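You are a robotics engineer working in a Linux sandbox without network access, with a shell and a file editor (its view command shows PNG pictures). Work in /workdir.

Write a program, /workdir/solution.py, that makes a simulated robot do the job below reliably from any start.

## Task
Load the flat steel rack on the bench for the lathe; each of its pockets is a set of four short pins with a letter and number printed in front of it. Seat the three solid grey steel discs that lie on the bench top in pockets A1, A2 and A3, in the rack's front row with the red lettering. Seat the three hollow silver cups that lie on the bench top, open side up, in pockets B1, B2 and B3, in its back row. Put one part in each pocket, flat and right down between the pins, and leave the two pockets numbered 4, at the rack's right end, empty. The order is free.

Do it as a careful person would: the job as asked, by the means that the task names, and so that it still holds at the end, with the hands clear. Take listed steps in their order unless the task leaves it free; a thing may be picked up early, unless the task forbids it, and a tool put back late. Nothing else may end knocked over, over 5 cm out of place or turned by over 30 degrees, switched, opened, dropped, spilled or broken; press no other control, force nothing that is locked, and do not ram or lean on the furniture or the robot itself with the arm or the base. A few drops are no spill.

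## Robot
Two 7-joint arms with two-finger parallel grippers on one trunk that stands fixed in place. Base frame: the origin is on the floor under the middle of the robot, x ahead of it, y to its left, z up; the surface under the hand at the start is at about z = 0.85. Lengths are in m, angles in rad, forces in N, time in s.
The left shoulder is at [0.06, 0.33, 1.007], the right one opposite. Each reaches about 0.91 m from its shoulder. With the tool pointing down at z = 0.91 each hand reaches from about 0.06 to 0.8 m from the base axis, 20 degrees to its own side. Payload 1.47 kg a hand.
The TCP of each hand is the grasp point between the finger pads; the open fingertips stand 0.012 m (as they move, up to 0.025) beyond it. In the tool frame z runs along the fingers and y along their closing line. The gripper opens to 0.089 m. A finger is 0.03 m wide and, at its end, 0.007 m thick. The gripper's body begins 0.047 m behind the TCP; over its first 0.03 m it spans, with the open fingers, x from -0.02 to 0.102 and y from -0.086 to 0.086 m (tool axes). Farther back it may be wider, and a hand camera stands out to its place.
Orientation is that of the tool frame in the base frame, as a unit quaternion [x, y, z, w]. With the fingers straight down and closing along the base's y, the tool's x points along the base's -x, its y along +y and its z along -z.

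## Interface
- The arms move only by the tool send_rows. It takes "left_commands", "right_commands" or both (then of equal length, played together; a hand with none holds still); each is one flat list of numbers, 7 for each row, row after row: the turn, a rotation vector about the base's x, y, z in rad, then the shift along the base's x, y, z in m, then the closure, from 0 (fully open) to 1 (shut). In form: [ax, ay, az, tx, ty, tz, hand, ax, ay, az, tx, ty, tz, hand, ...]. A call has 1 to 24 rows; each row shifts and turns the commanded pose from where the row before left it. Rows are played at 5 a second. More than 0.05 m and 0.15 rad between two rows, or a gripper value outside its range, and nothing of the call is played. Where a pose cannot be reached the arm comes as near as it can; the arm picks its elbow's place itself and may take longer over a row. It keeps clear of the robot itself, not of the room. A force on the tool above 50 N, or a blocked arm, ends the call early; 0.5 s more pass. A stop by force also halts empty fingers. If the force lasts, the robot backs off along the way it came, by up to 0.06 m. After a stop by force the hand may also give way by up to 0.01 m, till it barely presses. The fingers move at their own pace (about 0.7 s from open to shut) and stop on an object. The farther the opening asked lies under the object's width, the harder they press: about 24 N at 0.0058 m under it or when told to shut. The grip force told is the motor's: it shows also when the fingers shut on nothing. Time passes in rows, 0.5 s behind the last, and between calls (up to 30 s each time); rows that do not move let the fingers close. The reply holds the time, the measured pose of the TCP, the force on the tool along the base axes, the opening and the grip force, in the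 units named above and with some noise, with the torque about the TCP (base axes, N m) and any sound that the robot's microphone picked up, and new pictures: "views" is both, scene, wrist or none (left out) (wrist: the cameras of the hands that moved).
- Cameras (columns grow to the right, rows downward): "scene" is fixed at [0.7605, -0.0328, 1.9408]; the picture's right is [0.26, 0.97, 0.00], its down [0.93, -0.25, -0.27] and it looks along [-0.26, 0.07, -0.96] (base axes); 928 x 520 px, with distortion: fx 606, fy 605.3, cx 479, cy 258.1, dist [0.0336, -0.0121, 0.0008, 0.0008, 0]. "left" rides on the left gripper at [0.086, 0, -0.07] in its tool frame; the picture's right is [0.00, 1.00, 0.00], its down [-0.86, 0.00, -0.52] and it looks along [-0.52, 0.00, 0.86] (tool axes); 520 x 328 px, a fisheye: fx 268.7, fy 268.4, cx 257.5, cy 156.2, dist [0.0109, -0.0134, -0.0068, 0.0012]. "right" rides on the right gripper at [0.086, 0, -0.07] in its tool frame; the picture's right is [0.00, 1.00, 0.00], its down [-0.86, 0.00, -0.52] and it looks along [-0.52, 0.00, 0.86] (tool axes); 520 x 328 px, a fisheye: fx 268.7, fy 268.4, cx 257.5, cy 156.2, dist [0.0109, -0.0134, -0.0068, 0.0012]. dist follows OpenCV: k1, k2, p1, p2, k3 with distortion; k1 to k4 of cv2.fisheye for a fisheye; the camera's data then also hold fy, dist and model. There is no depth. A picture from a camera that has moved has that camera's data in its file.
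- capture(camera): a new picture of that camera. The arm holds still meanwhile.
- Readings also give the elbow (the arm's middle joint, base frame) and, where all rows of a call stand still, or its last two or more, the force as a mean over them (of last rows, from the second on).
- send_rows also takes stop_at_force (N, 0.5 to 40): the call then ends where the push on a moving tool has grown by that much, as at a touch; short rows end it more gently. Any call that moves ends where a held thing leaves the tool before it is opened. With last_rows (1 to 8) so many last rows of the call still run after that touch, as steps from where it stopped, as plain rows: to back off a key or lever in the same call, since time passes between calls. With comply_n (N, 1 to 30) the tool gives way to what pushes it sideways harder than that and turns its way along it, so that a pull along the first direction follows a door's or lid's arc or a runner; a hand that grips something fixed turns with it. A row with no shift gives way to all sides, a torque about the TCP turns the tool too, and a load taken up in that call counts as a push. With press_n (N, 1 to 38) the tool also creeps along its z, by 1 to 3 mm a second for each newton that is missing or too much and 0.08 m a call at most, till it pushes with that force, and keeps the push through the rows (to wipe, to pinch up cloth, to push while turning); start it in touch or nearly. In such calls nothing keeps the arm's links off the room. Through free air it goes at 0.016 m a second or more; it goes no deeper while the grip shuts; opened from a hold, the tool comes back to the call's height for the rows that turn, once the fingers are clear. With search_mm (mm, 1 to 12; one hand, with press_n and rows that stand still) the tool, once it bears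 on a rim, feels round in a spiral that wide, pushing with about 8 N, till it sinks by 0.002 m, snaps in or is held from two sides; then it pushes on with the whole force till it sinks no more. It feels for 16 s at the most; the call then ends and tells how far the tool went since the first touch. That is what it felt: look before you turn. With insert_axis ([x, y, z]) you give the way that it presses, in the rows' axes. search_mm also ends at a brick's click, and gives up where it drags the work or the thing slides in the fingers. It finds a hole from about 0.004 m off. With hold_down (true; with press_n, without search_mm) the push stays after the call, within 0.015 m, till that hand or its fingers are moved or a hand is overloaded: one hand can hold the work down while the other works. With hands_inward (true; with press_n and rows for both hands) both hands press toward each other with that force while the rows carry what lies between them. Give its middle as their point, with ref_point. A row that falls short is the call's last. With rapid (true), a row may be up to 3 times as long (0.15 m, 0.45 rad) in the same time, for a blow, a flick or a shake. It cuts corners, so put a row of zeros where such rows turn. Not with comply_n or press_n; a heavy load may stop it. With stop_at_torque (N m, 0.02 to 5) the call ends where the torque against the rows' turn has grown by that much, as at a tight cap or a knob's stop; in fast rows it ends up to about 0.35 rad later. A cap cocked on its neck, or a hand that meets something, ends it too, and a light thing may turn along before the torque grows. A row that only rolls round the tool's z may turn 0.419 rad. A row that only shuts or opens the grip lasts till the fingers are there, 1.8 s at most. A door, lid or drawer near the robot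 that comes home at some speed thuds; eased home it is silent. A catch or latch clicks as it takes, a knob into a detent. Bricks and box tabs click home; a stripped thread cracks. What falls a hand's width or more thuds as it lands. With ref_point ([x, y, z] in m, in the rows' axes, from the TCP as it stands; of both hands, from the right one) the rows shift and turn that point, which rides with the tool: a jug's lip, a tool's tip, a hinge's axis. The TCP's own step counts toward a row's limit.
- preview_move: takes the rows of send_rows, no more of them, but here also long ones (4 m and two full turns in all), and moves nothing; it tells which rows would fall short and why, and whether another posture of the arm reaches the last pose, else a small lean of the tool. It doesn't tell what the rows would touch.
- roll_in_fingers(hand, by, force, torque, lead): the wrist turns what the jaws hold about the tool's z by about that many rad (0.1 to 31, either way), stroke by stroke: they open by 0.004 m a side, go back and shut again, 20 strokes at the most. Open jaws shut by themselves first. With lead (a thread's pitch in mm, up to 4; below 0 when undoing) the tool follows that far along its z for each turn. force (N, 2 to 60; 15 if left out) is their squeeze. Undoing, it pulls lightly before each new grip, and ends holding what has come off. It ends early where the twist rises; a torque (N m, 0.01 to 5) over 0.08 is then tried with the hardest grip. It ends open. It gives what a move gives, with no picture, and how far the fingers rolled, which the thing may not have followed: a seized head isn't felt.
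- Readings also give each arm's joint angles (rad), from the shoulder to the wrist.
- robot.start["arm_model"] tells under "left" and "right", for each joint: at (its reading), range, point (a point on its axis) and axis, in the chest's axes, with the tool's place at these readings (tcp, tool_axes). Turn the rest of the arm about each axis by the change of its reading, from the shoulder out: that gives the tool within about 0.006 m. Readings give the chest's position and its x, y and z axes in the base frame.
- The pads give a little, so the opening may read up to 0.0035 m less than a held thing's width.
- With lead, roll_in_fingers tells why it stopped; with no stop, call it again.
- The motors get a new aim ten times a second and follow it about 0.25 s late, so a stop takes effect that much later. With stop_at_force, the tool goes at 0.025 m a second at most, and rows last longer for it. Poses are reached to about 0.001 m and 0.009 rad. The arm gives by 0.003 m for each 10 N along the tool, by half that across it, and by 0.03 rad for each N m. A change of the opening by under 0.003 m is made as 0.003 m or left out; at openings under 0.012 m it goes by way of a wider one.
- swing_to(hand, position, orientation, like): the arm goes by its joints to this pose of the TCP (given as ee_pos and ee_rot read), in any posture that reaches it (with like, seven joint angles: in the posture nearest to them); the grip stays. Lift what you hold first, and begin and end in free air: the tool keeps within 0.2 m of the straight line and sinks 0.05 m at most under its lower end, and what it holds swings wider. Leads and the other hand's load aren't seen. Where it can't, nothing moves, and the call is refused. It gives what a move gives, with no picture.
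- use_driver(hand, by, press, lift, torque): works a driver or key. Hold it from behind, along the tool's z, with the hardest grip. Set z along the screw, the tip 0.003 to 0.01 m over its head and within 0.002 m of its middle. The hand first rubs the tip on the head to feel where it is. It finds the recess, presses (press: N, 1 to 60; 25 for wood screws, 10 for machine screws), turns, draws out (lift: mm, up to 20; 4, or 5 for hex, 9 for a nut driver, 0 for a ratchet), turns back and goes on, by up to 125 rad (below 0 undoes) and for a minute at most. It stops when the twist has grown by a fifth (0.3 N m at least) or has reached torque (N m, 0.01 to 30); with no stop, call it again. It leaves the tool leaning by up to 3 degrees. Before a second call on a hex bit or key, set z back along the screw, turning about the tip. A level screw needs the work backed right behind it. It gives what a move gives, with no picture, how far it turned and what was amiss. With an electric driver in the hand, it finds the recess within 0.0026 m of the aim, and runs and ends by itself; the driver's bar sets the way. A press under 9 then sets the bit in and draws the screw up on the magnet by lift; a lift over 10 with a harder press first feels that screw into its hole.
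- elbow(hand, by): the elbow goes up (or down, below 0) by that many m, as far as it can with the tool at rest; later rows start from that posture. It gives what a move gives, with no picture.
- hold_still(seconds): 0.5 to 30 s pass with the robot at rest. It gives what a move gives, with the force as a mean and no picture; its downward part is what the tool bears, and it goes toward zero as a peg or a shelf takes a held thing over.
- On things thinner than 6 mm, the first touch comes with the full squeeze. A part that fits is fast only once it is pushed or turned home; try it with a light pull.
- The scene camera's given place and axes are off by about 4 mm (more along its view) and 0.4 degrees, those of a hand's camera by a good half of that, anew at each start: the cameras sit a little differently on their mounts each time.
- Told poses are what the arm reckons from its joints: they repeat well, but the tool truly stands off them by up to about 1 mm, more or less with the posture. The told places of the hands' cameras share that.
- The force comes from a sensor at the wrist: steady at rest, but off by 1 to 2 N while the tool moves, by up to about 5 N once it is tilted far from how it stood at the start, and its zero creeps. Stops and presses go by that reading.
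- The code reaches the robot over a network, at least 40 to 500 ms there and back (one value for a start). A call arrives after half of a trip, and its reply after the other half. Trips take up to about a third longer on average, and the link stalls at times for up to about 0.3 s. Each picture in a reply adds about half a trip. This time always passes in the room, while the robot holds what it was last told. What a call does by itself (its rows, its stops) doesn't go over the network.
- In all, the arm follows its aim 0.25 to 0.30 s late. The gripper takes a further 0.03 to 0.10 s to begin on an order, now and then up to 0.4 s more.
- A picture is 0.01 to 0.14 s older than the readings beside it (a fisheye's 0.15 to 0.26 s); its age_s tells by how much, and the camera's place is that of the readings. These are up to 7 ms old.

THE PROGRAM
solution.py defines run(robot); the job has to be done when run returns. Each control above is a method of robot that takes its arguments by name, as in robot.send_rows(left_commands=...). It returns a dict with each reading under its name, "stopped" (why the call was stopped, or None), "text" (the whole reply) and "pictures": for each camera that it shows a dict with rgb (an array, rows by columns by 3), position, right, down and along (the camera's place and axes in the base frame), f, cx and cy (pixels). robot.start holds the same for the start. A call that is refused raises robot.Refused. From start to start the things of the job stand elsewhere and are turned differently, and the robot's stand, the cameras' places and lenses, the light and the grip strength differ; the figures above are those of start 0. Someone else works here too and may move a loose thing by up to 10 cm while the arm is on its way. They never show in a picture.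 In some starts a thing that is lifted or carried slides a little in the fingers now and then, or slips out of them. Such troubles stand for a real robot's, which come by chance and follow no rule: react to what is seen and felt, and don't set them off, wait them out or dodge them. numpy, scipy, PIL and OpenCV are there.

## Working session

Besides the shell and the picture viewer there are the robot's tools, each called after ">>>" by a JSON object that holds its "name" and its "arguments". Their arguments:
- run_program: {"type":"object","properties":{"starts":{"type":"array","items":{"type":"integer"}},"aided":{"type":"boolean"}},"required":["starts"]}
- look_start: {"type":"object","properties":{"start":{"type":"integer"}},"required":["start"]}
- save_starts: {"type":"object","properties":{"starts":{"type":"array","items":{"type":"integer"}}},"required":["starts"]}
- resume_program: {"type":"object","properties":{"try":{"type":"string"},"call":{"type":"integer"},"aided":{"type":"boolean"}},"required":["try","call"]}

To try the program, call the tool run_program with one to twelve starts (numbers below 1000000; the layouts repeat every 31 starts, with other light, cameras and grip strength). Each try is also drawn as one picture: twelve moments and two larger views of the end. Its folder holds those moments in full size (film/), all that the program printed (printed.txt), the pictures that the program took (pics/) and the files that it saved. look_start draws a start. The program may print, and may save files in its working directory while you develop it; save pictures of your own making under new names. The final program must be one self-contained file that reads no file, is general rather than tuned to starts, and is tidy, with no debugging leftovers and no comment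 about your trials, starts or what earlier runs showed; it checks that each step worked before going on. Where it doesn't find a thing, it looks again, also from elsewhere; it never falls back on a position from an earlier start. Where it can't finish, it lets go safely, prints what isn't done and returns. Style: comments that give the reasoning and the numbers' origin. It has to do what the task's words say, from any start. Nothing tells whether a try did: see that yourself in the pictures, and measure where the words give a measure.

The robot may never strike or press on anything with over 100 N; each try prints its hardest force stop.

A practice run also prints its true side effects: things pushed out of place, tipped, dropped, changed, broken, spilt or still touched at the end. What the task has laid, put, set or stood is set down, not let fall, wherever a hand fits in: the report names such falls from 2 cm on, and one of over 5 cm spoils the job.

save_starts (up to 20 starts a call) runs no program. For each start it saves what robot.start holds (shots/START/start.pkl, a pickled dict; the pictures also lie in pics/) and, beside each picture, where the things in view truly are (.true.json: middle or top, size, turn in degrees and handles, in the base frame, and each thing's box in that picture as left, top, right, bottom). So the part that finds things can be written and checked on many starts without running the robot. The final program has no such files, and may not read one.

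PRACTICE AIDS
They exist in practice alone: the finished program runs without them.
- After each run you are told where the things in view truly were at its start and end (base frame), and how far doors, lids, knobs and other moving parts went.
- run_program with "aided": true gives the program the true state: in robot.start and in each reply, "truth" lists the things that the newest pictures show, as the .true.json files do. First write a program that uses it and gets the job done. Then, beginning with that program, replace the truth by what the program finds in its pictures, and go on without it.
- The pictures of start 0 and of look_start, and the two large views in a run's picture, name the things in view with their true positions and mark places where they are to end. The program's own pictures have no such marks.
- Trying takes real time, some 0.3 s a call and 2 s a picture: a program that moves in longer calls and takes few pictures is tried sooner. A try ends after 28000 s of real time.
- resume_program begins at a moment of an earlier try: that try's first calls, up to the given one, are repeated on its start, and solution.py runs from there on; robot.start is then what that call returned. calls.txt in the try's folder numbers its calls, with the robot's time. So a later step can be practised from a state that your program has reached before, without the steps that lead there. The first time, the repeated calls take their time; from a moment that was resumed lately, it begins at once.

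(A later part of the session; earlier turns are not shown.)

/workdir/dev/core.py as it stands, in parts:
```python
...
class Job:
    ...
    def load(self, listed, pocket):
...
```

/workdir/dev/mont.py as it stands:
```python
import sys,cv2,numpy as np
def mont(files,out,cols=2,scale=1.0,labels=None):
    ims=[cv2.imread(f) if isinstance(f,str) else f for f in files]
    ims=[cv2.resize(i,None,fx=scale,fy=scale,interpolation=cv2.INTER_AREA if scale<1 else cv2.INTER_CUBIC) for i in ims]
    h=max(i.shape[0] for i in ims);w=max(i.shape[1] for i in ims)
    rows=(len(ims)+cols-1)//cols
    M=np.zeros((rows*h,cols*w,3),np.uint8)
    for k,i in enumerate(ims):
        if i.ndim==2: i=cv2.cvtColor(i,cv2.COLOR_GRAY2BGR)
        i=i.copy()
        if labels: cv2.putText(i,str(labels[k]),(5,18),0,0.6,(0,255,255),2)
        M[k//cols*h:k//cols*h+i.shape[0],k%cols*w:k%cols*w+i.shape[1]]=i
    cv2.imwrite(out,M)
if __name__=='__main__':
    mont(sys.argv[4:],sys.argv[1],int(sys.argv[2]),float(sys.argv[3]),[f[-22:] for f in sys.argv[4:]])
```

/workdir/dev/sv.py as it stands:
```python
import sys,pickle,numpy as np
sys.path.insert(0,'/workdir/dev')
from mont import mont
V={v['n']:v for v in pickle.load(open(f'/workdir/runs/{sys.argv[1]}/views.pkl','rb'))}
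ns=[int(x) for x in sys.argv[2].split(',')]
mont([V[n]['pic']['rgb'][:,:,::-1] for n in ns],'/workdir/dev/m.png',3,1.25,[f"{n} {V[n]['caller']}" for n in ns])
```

>>> {"name": "run_program", "arguments": {"starts": [1], "aided": true}}

```text
start 1: the program ran to its end; ended at 1424 s after 808 calls; force stops 0; side effects: none; picture: runs/007_start1/film.png
truly, at the start (base frame, m): turned bearing cup middle [0.55, 0.2, 0.863], turned -90.0 degrees; rack pocket b1 top [0.765, 0.065, 0.862], turned -90.0 degrees; turned bearing cup middle [0.55, 0.04, 0.863], turned -90.0 degrees; rack pocket b2 top [0.765, -0.045, 0.862], turned -90.0 degrees; turned bearing cup middle [0.55, -0.12, 0.863], turned -90.0 degrees; rack pocket b3 top [0.765, -0.155, 0.862], turned -90.0 degrees; steel billet middle [0.552, 0.306, 0.864], turned -128.0 degrees; rack pocket a1 top [0.665, 0.065, 0.862], turned -90.0 degrees; steel billet middle [0.472, -0.205, 0.864], turned -167.0 degrees; rack pocket a2 top [0.665, -0.045, 0.862], turned -90.0 degrees; steel billet middle [0.557, -0.27, 0.864], turned -91.0 degrees; rack pocket a3 top [0.665, -0.155, 0.862], turned -90.0 degrees; parts scale tare button middle [0.639, 0.205, 0.869], slid to -0.0 (shut 0.0, open 0.002)
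truly, at the end (base frame, m): turned bearing cup middle [0.766, 0.064, 0.875], turned -154.0 degrees; rack pocket b1 top [0.765, 0.065, 0.862], turned -90.0 degrees; turned bearing cup middle [0.668, -0.047, 0.885], turned -136.0 degrees; rack pocket b2 top [0.765, -0.045, 0.862], turned -90.0 degrees; turned bearing cup middle [0.556, -0.055, 0.88], turned 112.0 degrees; rack pocket b3 top [0.765, -0.155, 0.862], turned -90.0 degrees; steel billet middle [0.666, 0.065, 0.876], turned -128.0 degrees; rack pocket a1 top [0.665, 0.065, 0.862], turned -90.0 degrees; steel billet middle [0.557, -0.27, 0.864], turned -91.0 degrees; rack pocket a2 top [0.665, -0.045, 0.862], turned -90.0 degrees; steel billet middle [0.666, -0.154, 0.876], turned -169.0 degrees; rack pocket a3 top [0.665, -0.155, 0.862], turned -90.0 degrees
truly, parts that move: parts scale tare button slides from 0 (shut) to 2 (open) mm: -0 at the start, -0 to -0 on the way, -0 at the end; left bench drawer slides from 0 (shut) to 380 (open) mm: 0 at the start, 0 to 0 on the way, 0 at the end; gauge plunger slides from 0 (shut) to 80 (open) mm: -0 at the start, -0 to -0 on the way, -0 at the end; right bench drawer slides from 0 (shut) to 380 (open) mm: 0 at the start, 0 to 0 on the way, 0 at the end
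Trying again: the right hand was stopped in row 4 (right hand): the held thing left the tool; the commanded pose is now the measured one
Trying again: test drop
Trying again: test drop
Trying again: test drop
Trying again: test drop
Trying again: test drop
Trying again: the left hand was stopped in row 4 (left hand): the held thing left the tool; the commanded pose is now the measured one
Trying again: the left hand was stopped in row 5 (left hand): the held thing left the tool; the commanded pose is now the measured one
Not done: cup in B2, cup in B3
```

```bash
cd /workdir; grep -v "   rows" runs/007_start1/log.txt | cut -c1-220 | head -170
```

```text
[0 0.0] search_rack [  713.5  -102.1   866.     -0.     -0.  -1576.2] (5.0s)
[8 27.3] search_rack [  713.1  -101.7   867.1    -0.     -0.  -1575.9] (11.0s)
[8 27.3] parts_in_scene cup [-141.  -165.     1.5] t[0. 0.] <cup err [-1.   0.   0.5] tilt 0>; cup [  19.5 -165.     1.5] t[0. 0.] <cup err [-0.5  0.   0.5] tilt 0>; cup [-301.5 -165.     1.5] t[0. 0.] <cup err [-1.5  0.
[8 27.3] survey ended (20.7s)
[8 27.3] next_move =========== cup [  19.5 -165.     1.5] t[0. 0.] <cup err [-0.5  0.   0.5] tilt 0> -> B3 (0.0s)
[12 48.7] look #2 right [  59.8 -105.1  129.7] (0.1s)
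[12 48.7] fit_rack [ 0.9  3.3  3.7  0.9 -1.2  5.6] (1.5s)
[15 53.3] look #3 right [  19.8 -219.7  130.4] (0.1s)
[15 53.3] flat_parts 0.79 cup [  20.1 -165.3    1.5] t[0. 0.] <cup err [ 0.1 -0.3  0.5] tilt 0>; 0.75 disc [ 103.9 -242.1    2. ] t[0. 0.] <disc err [-1.1  0.9  0. ] tilt 0> (0.9s)
[15 53.3] plan_grip heading -0.00 z [  0.   34.3 -93.9] offset [ 0. -5. 15.] (0.4s)
[19 59.1] look #4 right [  20.  -170.5   58.5] (0.1s)
[19 59.1] locate 0.76 cup [  20.3 -165.7    0.8] t[ 0.5 -0.1] <cup err [ 0.3 -0.7 -0.2] tilt 0> (0.2s)
[22 62.1] look #5 right [  20.  -170.6   58.4] (0.1s)
[22 62.1] locate 0.76 cup [  20.2 -165.7    0.7] t[ 0.8 -0.1] <cup err [ 0.2 -0.7 -0.3] tilt 0> (0.2s)
[25 66.6] look #6 right [  20.2 -170.9   16.2] (0.1s)
[25 66.6] locate 0.77 cup [  20.2 -166.     0.4] t[0.6 0.3] <cup err [ 0.2 -1.  -0.6] tilt 0> (0.6s)
[30 76.0] SETBACK load the right hand was stopped in row 4 (right hand): the held thing left the tool; the commanded pose is now the measured one
[30 76.0] next_move =========== cup [  19.7 -166.5    1.5] t[0. 0.] <cup err [-0.3 -1.5  0.5] tilt 0> -> B3 (0.0s)
[34 79.6] look #7 right [  19.6 -220.9  129.6] (0.1s)
[34 79.6] flat_parts 0.81 cup [  14.  -165.1    1.5] t[0. 0.] <cup err [ 0.  -0.1  0.5] tilt 0>; 0.75 disc [ 103.5 -242.     2. ] t[0. 0.] <disc err [-1.5  1.   0. ] tilt 0> (0.8s)
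[34 79.6] plan_grip heading -0.00 z [  0.   34.3 -93.9] offset [ 0. -5. 15.] (0.4s)
[38 85.4] look #8 right [  13.7 -170.2   58.6] (0.1s)
[38 85.4] locate 0.76 cup [  14.7 -165.6    0.7] t[0.5 0.1] <cup err [ 0.7 -0.6 -0.3] tilt 0> (0.2s)
[41 88.3] look #9 right [  14.6 -170.9   58.2] (0.1s)
[41 88.3] locate 0.75 cup [  14.9 -165.4    0.9] t[ 0.8 -0. ] <cup err [ 0.9 -0.4 -0.1] tilt 0> (0.2s)
[44 92.8] look #10 right [  14.8 -169.9   16.8] (0.1s)
[44 92.8] locate 0.76 cup [  14.8 -165.8    0.8] t[0.8 0.1] <cup err [ 0.8 -0.8 -0.2] tilt 0> (0.3s)
[48 99.8] DROP at -0.10049286583766226
[51 103.8] SETBACK load test drop
[51 103.8] next_move =========== cup [ 50.8 -75.5   1.5] t[0. 0.] <cup err [36.8 89.5  0.5] tilt 0> -> B3 (0.0s)
[55 107.4] look #11 right [  50.3 -129.8  130.8] (0.1s)
[55 107.4] flat_parts none (0.7s)
[58 111.2] look #12 right [   1.2 -170.5  129.5] (0.1s)
[61 114.3] look #13 right [ 101.  -170.5  130.2] (0.0s)
[61 114.3] locate 0.45 cup [ 155.6 -153.4   18.1] t[-11.8 -23.2] <disc err [-14.4   4.6  16.1] tilt 0> (2.4s)
[61 114.3] locate 0.30 cup [  21.7 -152.2    8. ] t[-24.1   1.7] <cup err [  4.7  -6.2 -10. ] tilt 90> (3.9s)
[61 114.3] locate 0.14 cup [ -33.5 -200.2   23. ] t[-28.8 -15.5] <cup err [-50.5 -54.2   5. ] tilt 90> (3.1s)
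[61 114.3] leaning_part None (9.5s)
[61 114.3] load ended (10.4s)
[61 114.3] next_move =========== cup [-141.  -165.     1.5] t[0. 0.] <cup err [-1.   0.   0.5] tilt 0> -> B2 (0.0s)
[64 128.1] look #14 right [-141.3 -220.   130.4] (0.1s)
[64 128.1] flat_parts 0.79 cup [-140.2 -166.     1.5] t[0. 0.] <cup err [-0.2 -1.   0.5] tilt 0> (0.9s)
[64 128.1] plan_grip heading -0.00 z [  0.   34.3 -93.9] offset [ 0. -5. 15.] (0.5s)
[68 134.0] look #15 right [-140.  -171.8   59.9] (0.1s)
[68 134.0] locate 0.76 cup [-140.1 -165.2    0.9] t[0.3 0.2] <cup err [-0.1 -0.2 -0.1] tilt 0> (0.4s)
[71 137.1] look #16 right [-140.1 -170.2   57.9] (0.1s)
[71 137.1] locate 0.77 cup [-139.6 -165.4    0.9] t[0.4 0.1] <cup err [ 0.4 -0.4 -0.1] tilt 0> (0.2s)
[74 141.8] look #17 right [-139.8 -170.4   16.6] (0.1s)
[74 141.8] locate 0.76 cup [-139.7 -165.7    0.8] t[0.7 0.2] <cup err [ 0.3 -0.7 -0.2] tilt 0> (0.4s)
[78 150.2] DROP at -0.07198865315821747
[81 154.8] SETBACK load test drop
[81 154.8] next_move =========== cup [-53.7 -52.3   1.5] t[0. 0.] <cup err [-70.7  93.7 -16.5] tilt 90> -> B2 (0.0s)
[85 158.5] look #18 right [ -53.9 -107.7  129.1] (0.1s)
[85 158.5] flat_parts none (0.9s)
[88 162.4] look #19 right [-104.  -147.3  130.7] (0.1s)
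[91 165.7] look #20 right [  -3.9 -147.6  129.6] (0.1s)
[91 165.7] locate 0.83 cup [-51.1 -74.9  30.1] t[ 2.9 -0.5] <cup err [-0.1  0.1 -0.9] tilt 0> (3.4s)
[91 165.7] locate 0.16 cup [-177.3 -132.3    4.6] t[-15.4  26.1] <cup err [122.7  32.7   3.6] tilt 0> (2.7s)
[91 165.7] locate 0.21 cup [ 10.8 -77.1  -1.9] t[-4.  -9.5] <cup err [ 61.8  -2.1 -32.9] tilt 0> (3.2s)
[91 165.7] leaning_part cup [-51.1 -74.9  30.1] t[ 2.9 -0.5] <cup err [-0.1  0.1 -0.9] tilt 0> (9.4s)
[91 165.7] plan_grip heading 0.80 z [-24.6  23.9 -93.9] offset [ 3.6 -3.5 15. ] (0.2s)
[95 180.4] look #21 right [-46.5 -77.6  87. ] (0.1s)
[95 180.4] locate 0.80 cup [-52.6 -73.5  30.4] t[ 2.4 -0.1] <cup err [-1.6  1.5 -0.6] tilt 0> (0.3s)
[98 183.5] look #22 right [-48.9 -77.3  87.1] (0.1s)
[98 183.5] locate 0.81 cup [-52.4 -73.6  30.6] t[2. 0.] <cup err [-1.4  1.4 -0.4] tilt 0> (0.2s)
[101 187.9] look #23 right [-49.5 -76.9  45. ] (0.0s)
[101 187.9] locate 0.75 cup [-51.9 -73.9  30.4] t[1.2 0.2] <cup err [-0.9  1.1 -0.6] tilt 0> (0.3s)
[106 198.2] DROP at -0.055436146817242585
[109 202.8] SETBACK load test drop
[109 202.8] next_move =========== cup [-53.3 -32.2   1.5] t[0. 0.] <cup err [ -2.3  42.8 -29.5] tilt 0> -> B2 (0.0s)
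[113 206.6] look #24 right [-52.7 -87.2 129.4] (0.0s)
[113 206.6] flat_parts 0.69 disc [-51.5 -45.   14. ] t[0. 0.] <cup err [ 1.5  2.  -9. ] tilt 19> (0.6s)
[116 210.2] look #25 right [-101.4 -139.9  130.2] (0.1s)
[119 213.4] look #26 right [  -1.5 -139.7  130.3] (0.1s)
[119 213.4] locate 0.76 disc [-53.9 -46.5  13.3] t[ 20.9 -12.9] <cup err [-0.9  0.5 -9.7] tilt 19> (1.8s)
[119 213.4] leaning_part disc [-53.9 -46.5  13.3] t[ 20.9 -12.9] <cup err [-0.9  0.5 -9.7] tilt 19> (1.8s)
[119 213.4] load ended (2.6s)
[119 213.4] next_move =========== cup [-301.5 -165.     1.5] t[0. 0.] <cup err [-1.5  0.   0.5] tilt 0> -> B1 (0.0s)
[125 230.4] look #27 left [ -60.7 -104.4  131.1] (0.0s)
[125 230.4] fit_rack [-1.5  3.4  2.6  0.2  0.2  6.2] (5.6s)
[129 242.0] look #28 left [-301.  -220.3  130. ] (0.1s)
[129 242.0] flat_parts 0.92 disc [-406.5 -161.9    2. ] t[0. 0.] <disc err [-0.5  1.1  0. ] tilt 0>; 0.71 cup [-300.1 -164.8    1.5] t[0. 0.] <cup err [-0.1  0.2  0.5] tilt 0> (0.5s)
[129 242.0] plan_grip heading -0.00 z [  0.   34.3 -93.9] offset [ 0. -5. 15.] (0.2s)
[133 248.2] look #29 left [-300.8 -170.1   58.4] (0.0s)
[133 248.2] locate 0.82 cup [-300.3 -165.    -0. ] t[0.3 0. ] <cup err [-0.3  0.  -1. ] tilt 0> (0.1s)
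[136 251.1] look #30 left [-300.6 -169.    58.3] (0.0s)
[136 251.1] locate 0.78 cup [-300.3 -165.2   -0.5] t[0.4 0.2] <cup err [-0.3 -0.2 -1.5] tilt 0> (0.1s)
[139 255.5] look #31 left [-300.  -169.9   17.1] (0.0s)
[139 255.5] locate 0.75 cup [-300.3 -165.     0.5] t[0.3 0.1] <cup err [-0.3  0.  -0.5] tilt 0> (0.4s)
[143 263.4] DROP at -0.12031495074867837
[146 267.4] SETBACK load test drop
[146 267.4] next_move =========== cup [-164.7 -105.2    1.5] t[0. 0.] <cup err [-111.7  -58.2  -21.5] tilt 19> -> B1 (0.0s)
[150 271.7] look #32 left [-164.2 -160.8  130.2] (0.0s)
[150 271.7] flat_parts 0.80 cup [-172.2 -150.7    1.5] t[0. 0.] <cup err [-0.2  1.3  0.5] tilt 0>; 0.77 cup [-52.4 -48.6  13.5] t[0. 0.] <cup err [ 0.6 -1.6 -9.5] tilt 19> (0.6s)
[150 271.7] load ended (0.6s)
[150 271.7] next_move =========== cup [-172.2 -150.7    1.5] t[0. 0.] <cup err [-0.2  1.3  0.5] tilt 0> -> B1 (0.0s)
[153 275.4] look #33 left [-171.9 -205.3  129.9] (0.0s)
[153 275.4] flat_parts 0.78 cup [-172.2 -151.1    1.5] t[0. 0.] <cup err [-0.2  0.9  0.5] tilt 0> (0.5s)
[153 275.4] plan_grip heading -0.00 z [  0.   34.3 -93.9] offset [ 0. -5. 15.] (0.2s)
[157 280.8] look #34 left [-172.8 -155.6   58.4] (0.1s)
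[157 280.8] locate 0.79 cup [-172.1 -152.2   -1. ] t[0.1 0.2] <cup err [-0.1 -0.2 -2. ] tilt 0> (0.2s)
[160 283.8] look #35 left [-172.2 -157.1   58.5] (0.0s)
[160 283.8] locate 0.81 cup [-171.6 -152.1   -0.5] t[0.2 0.6] <cup err [ 0.4 -0.1 -1.5] tilt 0> (0.1s)
[163 288.2] look #36 left [-171.  -157.4   16.3] (0.0s)
[163 288.2] locate 0.76 cup [-171.9 -151.6    1.4] t[0.3 0.4] <cup err [0.1 0.4 0.4] tilt 0> (0.2s)
[167 296.1] DROP at -0.03351563675272269
[170 300.1] SETBACK load test drop
[170 300.1] next_move =========== cup [-167.4  -10.     1.5] t[0. 0.] <cup err [-114.4   37.   -21.5] tilt 19> -> B1 (0.0s)
[174 304.0] look #37 left [-167.2  -65.   129.3] (0.0s)
[174 304.0] flat_parts 0.62 cup [-50.9 -48.8  13.5] t[0. 0.] <cup err [ 2.1 -1.8 -9.5] tilt 19>; 0.56 disc [-168.   -45.4   14. ] t[0. 0.] <cup err [ -1.   -1.4 -12. ] tilt 27> (0.4s)
[177 307.5] look #38 left [-218.  -140.5  130.1] (0.0s)
[180 310.8] look #39 left [-118.1 -140.4  129.7] (0.0s)
[180 310.8] locate 0.78 disc [-166.6  -43.3   23.5] t[32.  -2.1] <cup err [ 0.4  0.7 -2.5] tilt 27> (0.8s)
[180 310.8] leaning_part disc [-166.6  -43.3   23.5] t[32.  -2.1] <cup err [ 0.4  0.7 -2.5] tilt 27> (0.8s)
[180 310.8] load ended (1.4s)
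[185 322.3] parts_in_scene disc [ 169.5 -159.     1. ] t[0. 0.] <disc err [-0.5 -1.  -1. ] tilt 0>; cup [-168.   -43.5    1.5] t[0. 0.] <cup err [ -1.    0.5 -24.5] tilt 27>; disc [-54.  -46.5   1. ] t[0. 0.] <cup err [ 
[189 330.5] look #41 right [ 169.2 -213.9  129.2] (0.0s)
[189 330.5] flat_parts 0.94 disc [ 169.9 -158.3    2. ] t[0. 0.] <disc err [-0.1 -0.3  0. ] tilt 0>; 0.77 disc [ 105.3 -242.5    2. ] t[0. 0.] <disc err [0.3 0.5 0. ] tilt 0> (0.4s)
[192 333.9] look #42 right [ 120.2 -254.2  130.7] (0.0s)
[195 337.1] look #43 right [ 218.9 -254.1  129.5] (0.0s)
[195 337.1] locate 0.49 cup [ 105.7 -241.1    9.6] t[-14.7  23.1] <disc err [0.7 1.9 7.6] tilt 0> (1.5s)
[195 337.1] locate 0.27 cup [  92.4 -142.3   -0. ] t[-26.6  14.4] <cup err [ 75.4   3.7 -18. ] tilt 90> (1.4s)
[195 337.1] locate 0.50 cup [ 168.8 -155.     9.2] t[-15.4 -26.4] <disc err [-1.2  3.   7.2] tilt 0> (1.4s)
[195 337.1] leaning_part None (4.4s)
[201 354.0] look #44 left [-405.8 -217.3  129.8] (0.0s)
[201 354.0] flat_parts 0.97 disc [-405.7 -161.4    2. ] t[0. 0.] <disc err [0.3 1.6 0. ] tilt 0> (0.4s)
[204 358.1] look #45 left [-456.7 -257.   129.7] (0.0s)
[207 362.1] look #46 left [-357.2 -256.3  130.2] (0.0s)
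[207 362.1] locate 0.49 cup [-410.3 -162.1    9.1] t[  1.5 -31.8] <disc err [-4.3  0.9  7.1] tilt 0> (1.6s)
[207 362.1] locate 0.18 cup [-353.  -140.7    7.2] t[ 6.1 -8.6] <disc err [53.  22.3  5.2] tilt 0> (1.5s)
[207 362.1] locate 0.19 cup [-459.5 -124.4   -1.9] t[-7.2 -4.6] <disc err [-53.5  38.6  -3.9] tilt 0> (1.5s)
[207 362.1] leaning_part None (4.6s)
[213 379.7] look #47 right [ 103.1 -297.4  130. ] (0.0s)
[213 379.7] flat_parts 0.83 disc [ 105.6 -242.5    2. ] t[0. 0.] <disc err [0.6 0.5 0. ] tilt 0> (0.3s)
[216 382.9] look #48 right [  53.9 -336.7  130.4] (0.0s)
[219 386.0] look #49 right [ 153.4 -337.   129.8] (0.0s)
[219 386.0] locate 0.20 cup [ 165.1 -166.1   13.9] t[ 26.  -16.1] <disc err [-4.9 -8.1 11.9] tilt 0> (1.5s)
[219 386.0] locate 0.22 cup [  26.2 -166.2    4.5] t[26.5 16.3] <cup err [  9.2 -20.2 -13.5] tilt 90> (1.2s)
[219 386.0] locate 0.10 cup [  61.6 -342.1   13.1] t[-20.9  12.6] <disc err [-43.4 -99.1  11.1] tilt 0> (1.2s)
[219 386.0] leaning_part None (4.0s)
[225 404.6] look #50 left [-165.8  -98.1  129.8] (0.0s)
[225 404.6] flat_parts 0.71 disc [-169.5  -46.    14. ] t[0. 0.] <cup err [ -2.5  -2.  -12. ] tilt 27>; 0.62 cup [-50.4 -46.5  13.5] t[0. 0.] <cup err [ 2.6  0.5 -9.5] tilt 19> (0.4s)
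[228 408.9] look #51 left [-215.5 -137.8  130.3] (0.0s)
[231 412.8] look #52 left [-118.1 -138.7  130.5] (0.0s)
[231 412.8] locate 0.62 cup [-51.8 -41.1   2.4] t[  1.9 -18.6] <cup err [  1.2   5.9 -20.6] tilt 19> (1.3s)
[231 412.8] locate 0.58 cup [-165.4  -42.9   22.2] t[-0.9 26.5] <cup err [ 1.6  1.1 -3.8] tilt 27> (1.5s)
[231 412.8] locate 0.18 cup [-97.9 -74.8   3.6] t[ -0.4 -26.2] <cup err [-44.9 -27.8 -19.4] tilt 19> (1.5s)
[231 412.8] leaning_part None (4.3s)
[237 432.6] look #53 right [ 360.3 -216.   130. ] (0.0s)
[237 432.6] flat_parts none (0.3s)
[240 436.6] look #54 right [ 308.6 -254.4  129.5] (0.0s)
[243 439.7] look #55 right [ 410.1 -254.5  130.1] (0.0s)
[243 439.7] locate 0.11 cup [279.4 -98.3  12.5] t[ 0.9 16.9] <disc err [109.4  59.7  10.5] tilt 0> (1.2s)
[243 439.7] locate 0.13 cup [ 398.7 -130.7    9.1] t[-25.5  17.4] <disc err [228.7  27.3   7.1] tilt 0> (1.5s)
[243 439.7] locate 0.15 cup [ 264.2 -286.4    9. ] t[-24.7  15.6] <disc err [  94.2 -128.4    7. ] tilt 0> (1.2s)
[243 439.7] leaning_part None (3.9s)
[246 446.8] look #56 right [ 360.3 -345.4  130. ] (0.0s)
[246 446.8] flat_parts none (0.4s)
[249 450.0] look #57 right [ 309.8 -385.   130.1] (0.0s)
[252 453.2] look #58 right [ 410.  -385.   130.1] (0.0s)
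[252 453.2] locate 0.18 cup [ 417.8 -345.4   27.7] t[  0.9 -31.2] <disc err [ 247.8 -187.4   25.7] tilt 0> (1.5s)
[252 453.2] locate 0.10 cup [ 259.9 -350.4    3.8] t[-12.7 -20.3] <disc err [ 154.9 -107.4    1.8] tilt 0> (1.2s)
[252 453.2] locate 0.15 cup [ 349.1 -349.5    8.4] t[-14.4   7.8] <disc err [ 179.1 -191.5    6.4] tilt 0> (1.5s)
[252 453.2] leaning_part None (4.2s)
[255 461.9] look #59 right [ 181.3 -345.7  130.3] (0.0s)
[255 461.9] flat_parts 0.91 disc [ 105.8 -243.4    2. ] t[0. 0.] <disc err [ 0.8 -0.4  0. ] tilt 0> (0.4s)
[258 465.2] look #60 right [ 129.8 -384.9  130.3] (0.0s)
[261 469.2] look #61 right [ 229.4 -384.9  130.2] (0.0s)
[261 469.2] locate 0.42 cup [ 113.8 -248.3   23.5] t[16.2 26.8] <disc err [ 8.8 -5.3 21.5] tilt 0> (1.5s)
[261 469.2] locate 0.11 cup [  75.1 -349.8    2.3] t[-7.8  5. ] <disc err [ -29.9 -106.8    0.3] tilt 0> (1.2s)
```

View /workdir/runs/007_start1/film.png

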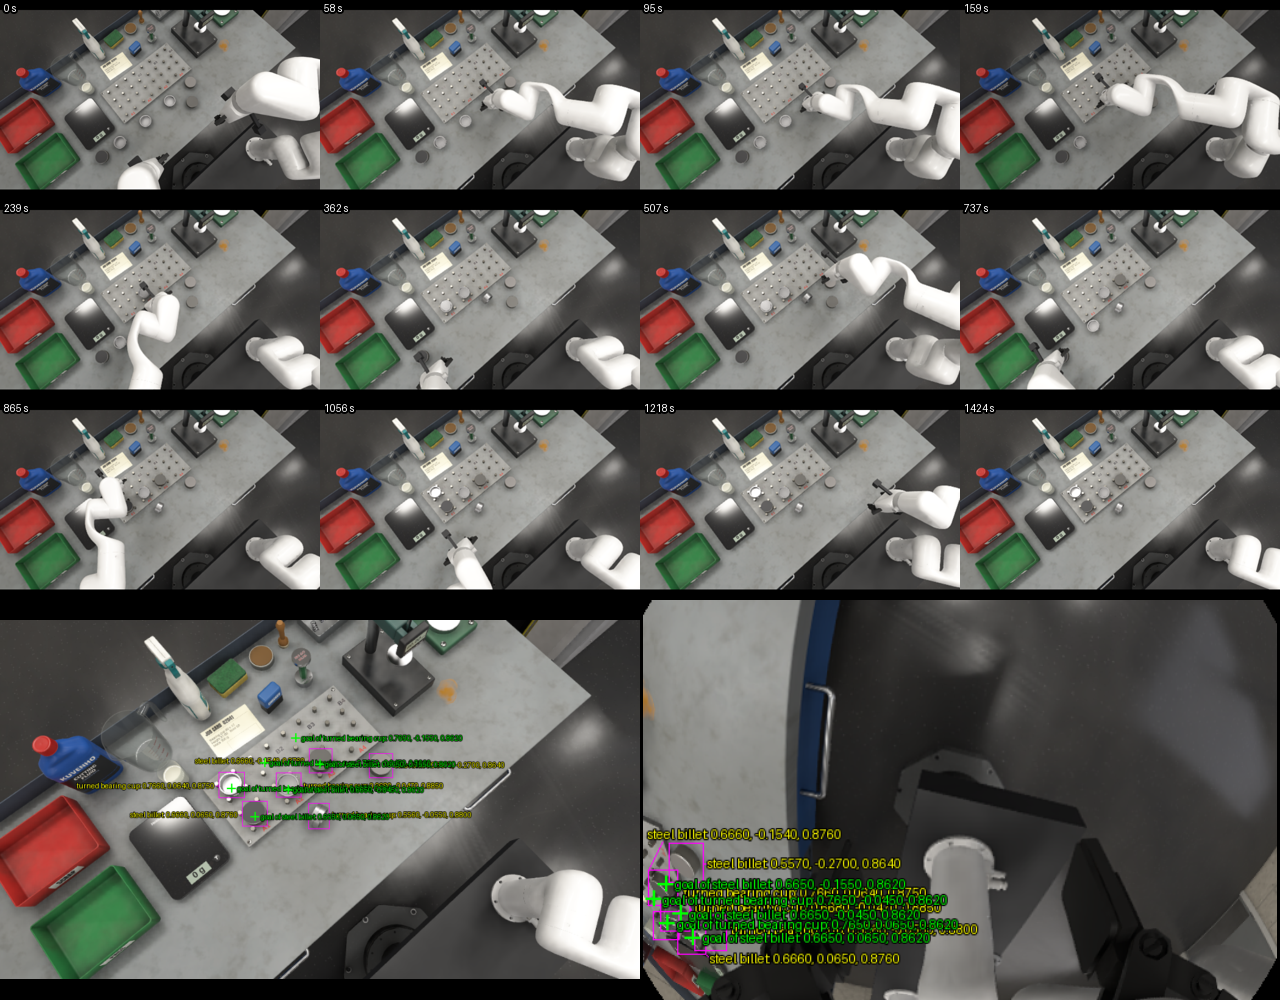

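```bash
cd /workdir && python3 dev/sv.py 007_start1 11,12,13,24,25,26,37,38,39; grep -B2 '!!.*left the tool' runs/007_start1/log.txt | cut -c1-200; python3 - <<'EOF'
import pickle
d=pickle.load(open('/workdir/shots/0/start.pkl','rb'))
for s in ('left','right'): print(d['arm_model'][s]['range'])
EOF
```

```text
[25 66.6] locate 0.77 cup [  20.2 -166.     0.4] t[0.6 0.3] <cup err [ 0.2 -1.  -0.6] tilt 0> (0.6s)
[26 69.5]    rows right 1  [0.5449, -0.123, 0.8786] q [ 0.3  0.1  0.2  2.3 -0.4  0.4  0.7] F [-0.2, -1.2, -0.1] 0.0601 26.8 
[27 71.6]    rows right 4  [0.5447, -0.1226, 0.9221] q [ 0.2  0.1  0.2  2.2 -0.3  0.6  0.6] F [0.2, -0.3, -0.3] 0.0217 3.2 !!['stopped in row 4 (right hand): the held thing left the tool; the commande
--
[368 653.2]    rows left 5 {'stop_at_force': 25} [0.6498, 0.0673, 0.9195] q [ 0.1  0.4  0.3  2.  -1.4  0.4  1.7] F [0.2, 0.3, -2.0] 0.0601 27.0 
[369 654.5]    rows left 2  [0.65, 0.0668, 0.9322] q [ 0.1  0.3  0.3  2.  -1.4  0.4  1.6] F [0.1, 0.4, -2.1] 0.0601 26.8 
[370 656.4]    rows left 4  [0.5601, 0.0621, 0.9248] q [-0.   0.2  0.6  2.  -0.5  0.7  0.9] F [0.3, 0.8, 0.7] 0.0 21.5 !!['stopped in row 4 (left hand): the held thing left the tool; the commanded pos
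--
[477 829.8] locate 0.76 cup [-201.9 -144.3    0.7] t[0.3 0.4] <cup err [-0.9 -0.3 -0.3] tilt 0> (0.2s)
[478 832.3]    rows left 1  [0.5661, 0.1017, 0.8785] q [-0.1  0.3  0.6  2.1 -0.6  0.5  0.9] F [0.4, 0.9, 1.1] 0.0589 27.3 
[479 834.9]    rows left 5  [0.5657, 0.1019, 0.9317] q [-0.2  0.2  0.7  2.1 -0.4  0.6  0.8] F [0.2, 1.1, 0.8] 0.0 19.8 !!['stopped in row 5 (left hand): the held thing left the tool; the commanded pos
[[-3.05433, 3.05433], [-2.02458, 2.05949], [-3.05433, 3.05433], [-0.05236, 3.15905], [-3.05433, 3.05433], [-1.65806, 3.10669], [-3.05433, 3.05433]]
[[-3.05433, 3.05433], [-2.02458, 2.05949], [-3.05433, 3.05433], [-0.05236, 3.15905], [-3.05433, 3.05433], [-1.65806, 3.10669], [-3.05433, 3.05433]]
```

View /workdir/dev/m.png

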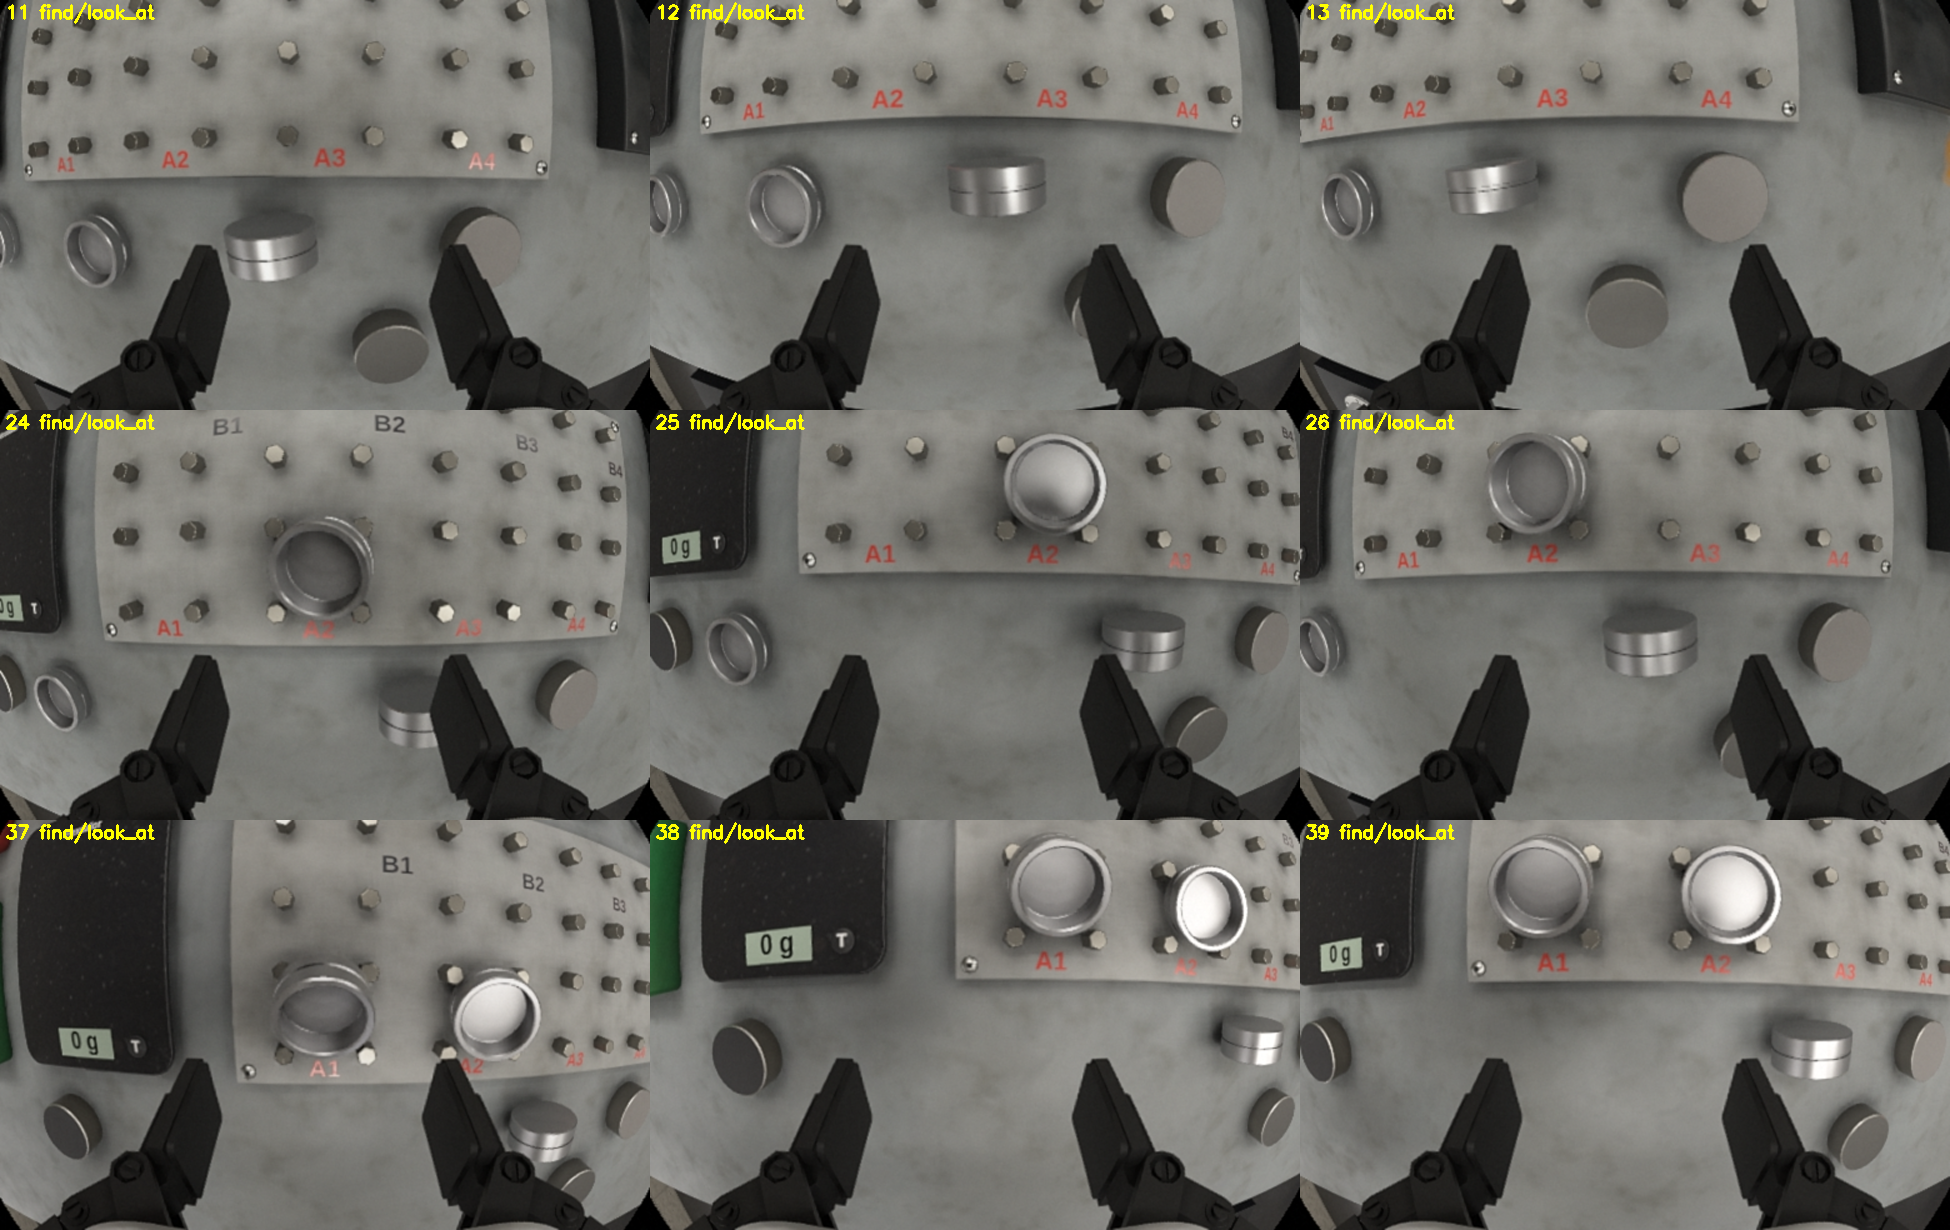

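```bash
cd /workdir && awk -F'[][ ]' '$2>=335 && $2<=385' runs/007_start1/log.txt | cut -c1-230; python3 - <<'EOF'
import json,glob
f=sorted(glob.glob('/workdir/runs/007_start1/pics/*.true.json'))
print(len(f),f[:2])
if f:
    for t in json.load(open(f[30]))['things']:
        if 'cup' in t['name']: print(t)
EOF
```

```text
[335 598.8] look #84 left [-409.9 -384.7  130.3] (0.0s)
[336 600.9]    rows left 3  [0.3311, 0.2096, 0.9922] q [ 0.1 -1.   0.3  2.8  0.2  1.   0.3] F [0.1, 0.7, 1.2] 0.0769 0.1 
[338 602.2] look #85 left [-310.1 -385.   130.3] (0.0s)
[338 602.2] locate 0.09 cup [-402.4 -189.3   18.4] t[30.4  0.2] <disc err [  3.6 -26.3  16.4] tilt 0> (1.2s)
[338 602.2] locate 0.13 cup [-310.5 -340.1   21.7] t[-9.7  5.3] <disc err [  95.5 -177.1   19.7] tilt 0> (1.5s)
[338 602.2] locate 0.18 cup [-248.1 -346.9   18.1] t[27.2 16.3] <disc err [ 157.9 -183.9   16.1] tilt 0> (1.2s)
[338 602.2] leaning_part None (4.0s)
[339 609.2]    rows left 5  [0.5003, 0.2595, 0.9922] q [-0.1 -0.3  0.2  2.4  0.   0.7  0.1] F [0.1, 0.5, 1.1] 0.0769 0.0 
[341 610.4] look #86 left [-360.  -215.8  130.3] (0.0s)
[341 610.4] flat_parts 0.90 disc [-406.9 -161.7    2. ] t[0. 0.] <disc err [-0.9  1.3  0. ] tilt 0> (0.3s)
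[342 613.3]    rows left 2  [0.4623, 0.3097, 0.9908] q [-0.1 -0.5  0.1  2.6  0.1  0.7  0. ] F [0.1, 0.5, 1.1] 0.0769 0.0 
[344 614.5] look #87 left [-410.2 -253.9  128.9] (0.0s)
[345 617.1]    rows left 3  [0.4611, 0.2106, 0.992] q [-0.  -0.4  0.3  2.5  0.1  0.7  0.3] F [-0.1, 0.6, 0.9] 0.0769 0.1 
[347 618.4] look #88 left [-311.  -255.2  129.9] (0.0s)
[347 618.4] locate 0.54 cup [-404.2 -162.    12.7] t[26.8 14.3] <disc err [ 1.8  1.  10.7] tilt 0> (1.5s)
[347 618.4] locate 0.23 cup [-458.5 -124.8   -1.2] t[-12.3  21. ] <disc err [-52.5  38.2  -3.2] tilt 0> (1.5s)
[347 618.4] locate 0.18 cup [-346.6 -140.2    2.7] t[10.  -1.6] <disc err [59.4 22.8  0.7] tilt 0> (1.5s)
[347 618.4] leaning_part None (4.5s)
[347 618.4] search ended (75.9s)
[347 618.4] next_move =========== disc [-169.5  -46.    14. ] t[0. 0.] <cup err [ -2.5  -2.  -12. ] tilt 27> -> A1 (0.0s)
[348 626.1]    rows left 6  [0.6149, 0.0689, 0.9927] q [ 0.   0.3  0.5  1.8 -0.4  0.9  0.7] F [-0.1, 0.7, 0.9] 0.0769 0.0 
[350 627.4] look #89 left [-169.6 -101.3  131.3] (0.0s)
[350 627.4] flat_parts 0.66 disc [-170.1  -46.1   14. ] t[0. 0.] <cup err [ -3.1  -2.1 -12. ] tilt 27>; 0.65 cup [-50.3 -46.1  13.5] t[0. 0.] <cup err [ 2.7  0.9 -9.5] tilt 19> (0.5s)
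[351 630.3]    rows left 2  [0.5746, 0.1174, 0.9909] q [-0.1  0.1  0.5  2.  -0.3  0.8  0.6] F [0.0, 0.7, 0.9] 0.0769 0.0 
[353 631.6] look #90 left [-217.8 -141.6  129. ] (0.0s)
[354 634.4]    rows left 3  [0.5757, 0.0213, 0.9923] q [ 0.1  0.3  0.6  1.8 -0.4  0.9  0.9] F [0.2, 0.6, 1.0] 0.0769 0.1 
[356 635.6] look #91 left [-121.4 -140.8  130.4] (0.0s)
[356 635.6] locate 0.79 disc [-166.9  -43.4   23.6] t[26.3  0. ] <cup err [ 0.1  0.6 -2.4] tilt 27> (0.8s)
[356 635.6] leaning_part disc [-166.9  -43.4   23.6] t[26.3  0. ] <cup err [ 0.1  0.6 -2.4] tilt 27> (0.8s)
[356 635.6] plan_grip heading 0.00 z [ -0.1  72.4 -69. ] offset [  0.  -13.4  15.7] (0.2s)
[357 638.8]    rows left 4  [0.6407, 0.0663, 0.9914] q [ 0.1  0.2  0.3  2.  -1.1  0.4  1.4] F [0.2, 0.8, 0.9] 0.0769 0.2 
[358 640.2]    rows left 3  [0.6415, 0.0672, 0.9393] q [ 0.2  0.3  0.3  2.  -1.3  0.4  1.6] F [0.5, 0.2, 1.1] 0.0769 0.1 
[360 641.5] look #92 left [-167.5  -75.    77.3] (0.0s)
[360 641.5] locate 0.81 disc [-166.9  -43.9   26.6] t[26.8  0.3] <cup err [0.1 0.1 0.6] tilt 27> (0.0s)
[361 642.9]    rows left 1  [0.6407, 0.0663, 0.9393] q [ 0.2  0.3  0.3  2.  -1.4  0.4  1.6] F [0.2, 0.5, 1.2] 0.0769 0.1 
[363 644.2] look #93 left [-166.6  -75.5   77.3] (0.0s)
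[363 644.2] locate 0.79 disc [-166.8  -44.    26.8] t[27.2  0.4] <cup err [0.2 0.  0.8] tilt 27> (0.1s)
[364 647.6]    rows left 9 {'stop_at_force': 6.0} [0.6586, 0.0661, 0.9012] q [ 0.2  0.4  0.3  1.9 -1.5  0.4  1.7] F [0.1, 0.3, 1.0] 0.0769 0.0 
[366 648.8] look #94 left [-166.5  -57.7   39.2] (0.0s)
[366 648.8] locate 0.81 disc [-167.   -44.    25.9] t[27.2  0.3] <cup err [-0.  -0.  -0.1] tilt 27> (0.1s)
[367 651.3]    rows left 1  [0.6586, 0.0662, 0.9013] q [ 0.2  0.4  0.3  1.9 -1.5  0.4  1.7] F [0.3, 0.3, 1.3] 0.0601 26.7 
[368 653.2]    rows left 5 {'stop_at_force': 25} [0.6498, 0.0673, 0.9195] q [ 0.1  0.4  0.3  2.  -1.4  0.4  1.7] F [0.2, 0.3, -2.0] 0.0601 27.0 
[369 654.5]    rows left 2  [0.65, 0.0668, 0.9322] q [ 0.1  0.3  0.3  2.  -1.4  0.4  1.6] F [0.1, 0.4, -2.1] 0.0601 26.8 
[370 656.4]    rows left 4  [0.5601, 0.0621, 0.9248] q [-0.   0.2  0.6  2.  -0.5  0.7  0.9] F [0.3, 0.8, 0.7] 0.0 21.5 !!['stopped in row 4 (left hand): the held thing left the tool; the commanded pose is now the measured one']
[372 659.3]    rows left 1  [0.5602, 0.0622, 0.9247] q [-0.   0.2  0.6  2.  -0.5  0.7  0.9] F [0.2, 0.6, 0.9] 0.0769 0.0 
[373 660.9]    rows left 4  [0.5596, 0.062, 0.9668] q [-0.   0.2  0.6  2.  -0.4  0.8  0.8] F [0.3, 0.5, 0.7] 0.0769 0.1 
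[373 660.9] SETBACK load the left hand was stopped in row 4 (left hand): the held thing left the tool; the commanded pose is now the measured one
[373 660.9] next_move =========== disc [ 104.7 -243.1    2. ] t[0. 0.] <disc err [-0.3 -0.1  0. ] tilt 0> -> A3 (0.0s)
[374 661.9]    rows left 1  [0.5599, 0.0619, 0.9921] q [-0.1  0.1  0.6  1.9 -0.3  0.8  0.8] F [0.7, 0.6, 1.5] 0.0769 0.0 
[375 664.3]    rows left 7  [0.3507, 0.1742, 1.1015] q [ 0.1 -0.8  0.3  2.4  0.1  1.2  0.3] F [0.0, 0.5, 0.8] 0.0769 0.0 
[376 669.0]    rows left 15  [0.1488, 0.6471, 1.101] q [-0.6 -0.6 -0.5  2.1 -0.2  1.6  0.3] F [0.2, 0.6, 1.0] 0.0769 0.0 
[377 672.7]    rows right 14  [0.3719, -0.2226, 1.1028] q [ 0.6 -0.8 -0.1  2.4 -0.2  1.2  0.5] F [-0.1, -0.4, 0.2] 0.0769 0.1 
[378 674.4]    rows right 4  [0.4189, -0.2071, 0.9912] q [ 0.5 -0.6 -0.1  2.6 -0.3  0.8  0.6] F [0.1, -0.3, -0.4] 0.0769 0.0 
[380 675.6] look #95 right [ 104.7 -297.5  129.7] (0.0s)
[380 675.6] flat_parts 0.82 disc [ 104.9 -242.2    2. ] t[0. 0.] <disc err [-0.1  0.8  0. ] tilt 0> (0.3s)
[380 675.6] plan_grip heading -0.00 z [  0.   34.3 -93.9] offset [ 0. -5. 15.] (0.2s)
[381 677.8]    rows right 2  [0.4692, -0.2071, 0.9917] q [ 0.5 -0.4 -0.2  2.5 -0.3  0.8  0.5] F [0.2, -0.3, -0.2] 0.0769 0.1 
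[382 679.5]    rows right 4  [0.4682, -0.2077, 0.9207] q [ 0.5 -0.3 -0.2  2.6 -0.3  0.5  0.6] F [0.0, -0.2, -0.2] 0.0769 0.1 
[384 680.7] look #96 right [ 105.1 -248.1   59.2] (0.0s)
[384 680.7] locate 0.90 disc [ 105.5 -243.8   -0.1] t[ 0.  -0.1] <disc err [ 0.5 -0.8 -2.1] tilt 0> (0.1s)
[385 682.3]    rows right 1  [0.4682, -0.2075, 0.9212] q [ 0.5 -0.3 -0.2  2.6 -0.3  0.5  0.6] F [0.1, -0.2, -0.5] 0.0769 0.1 
0 []
```

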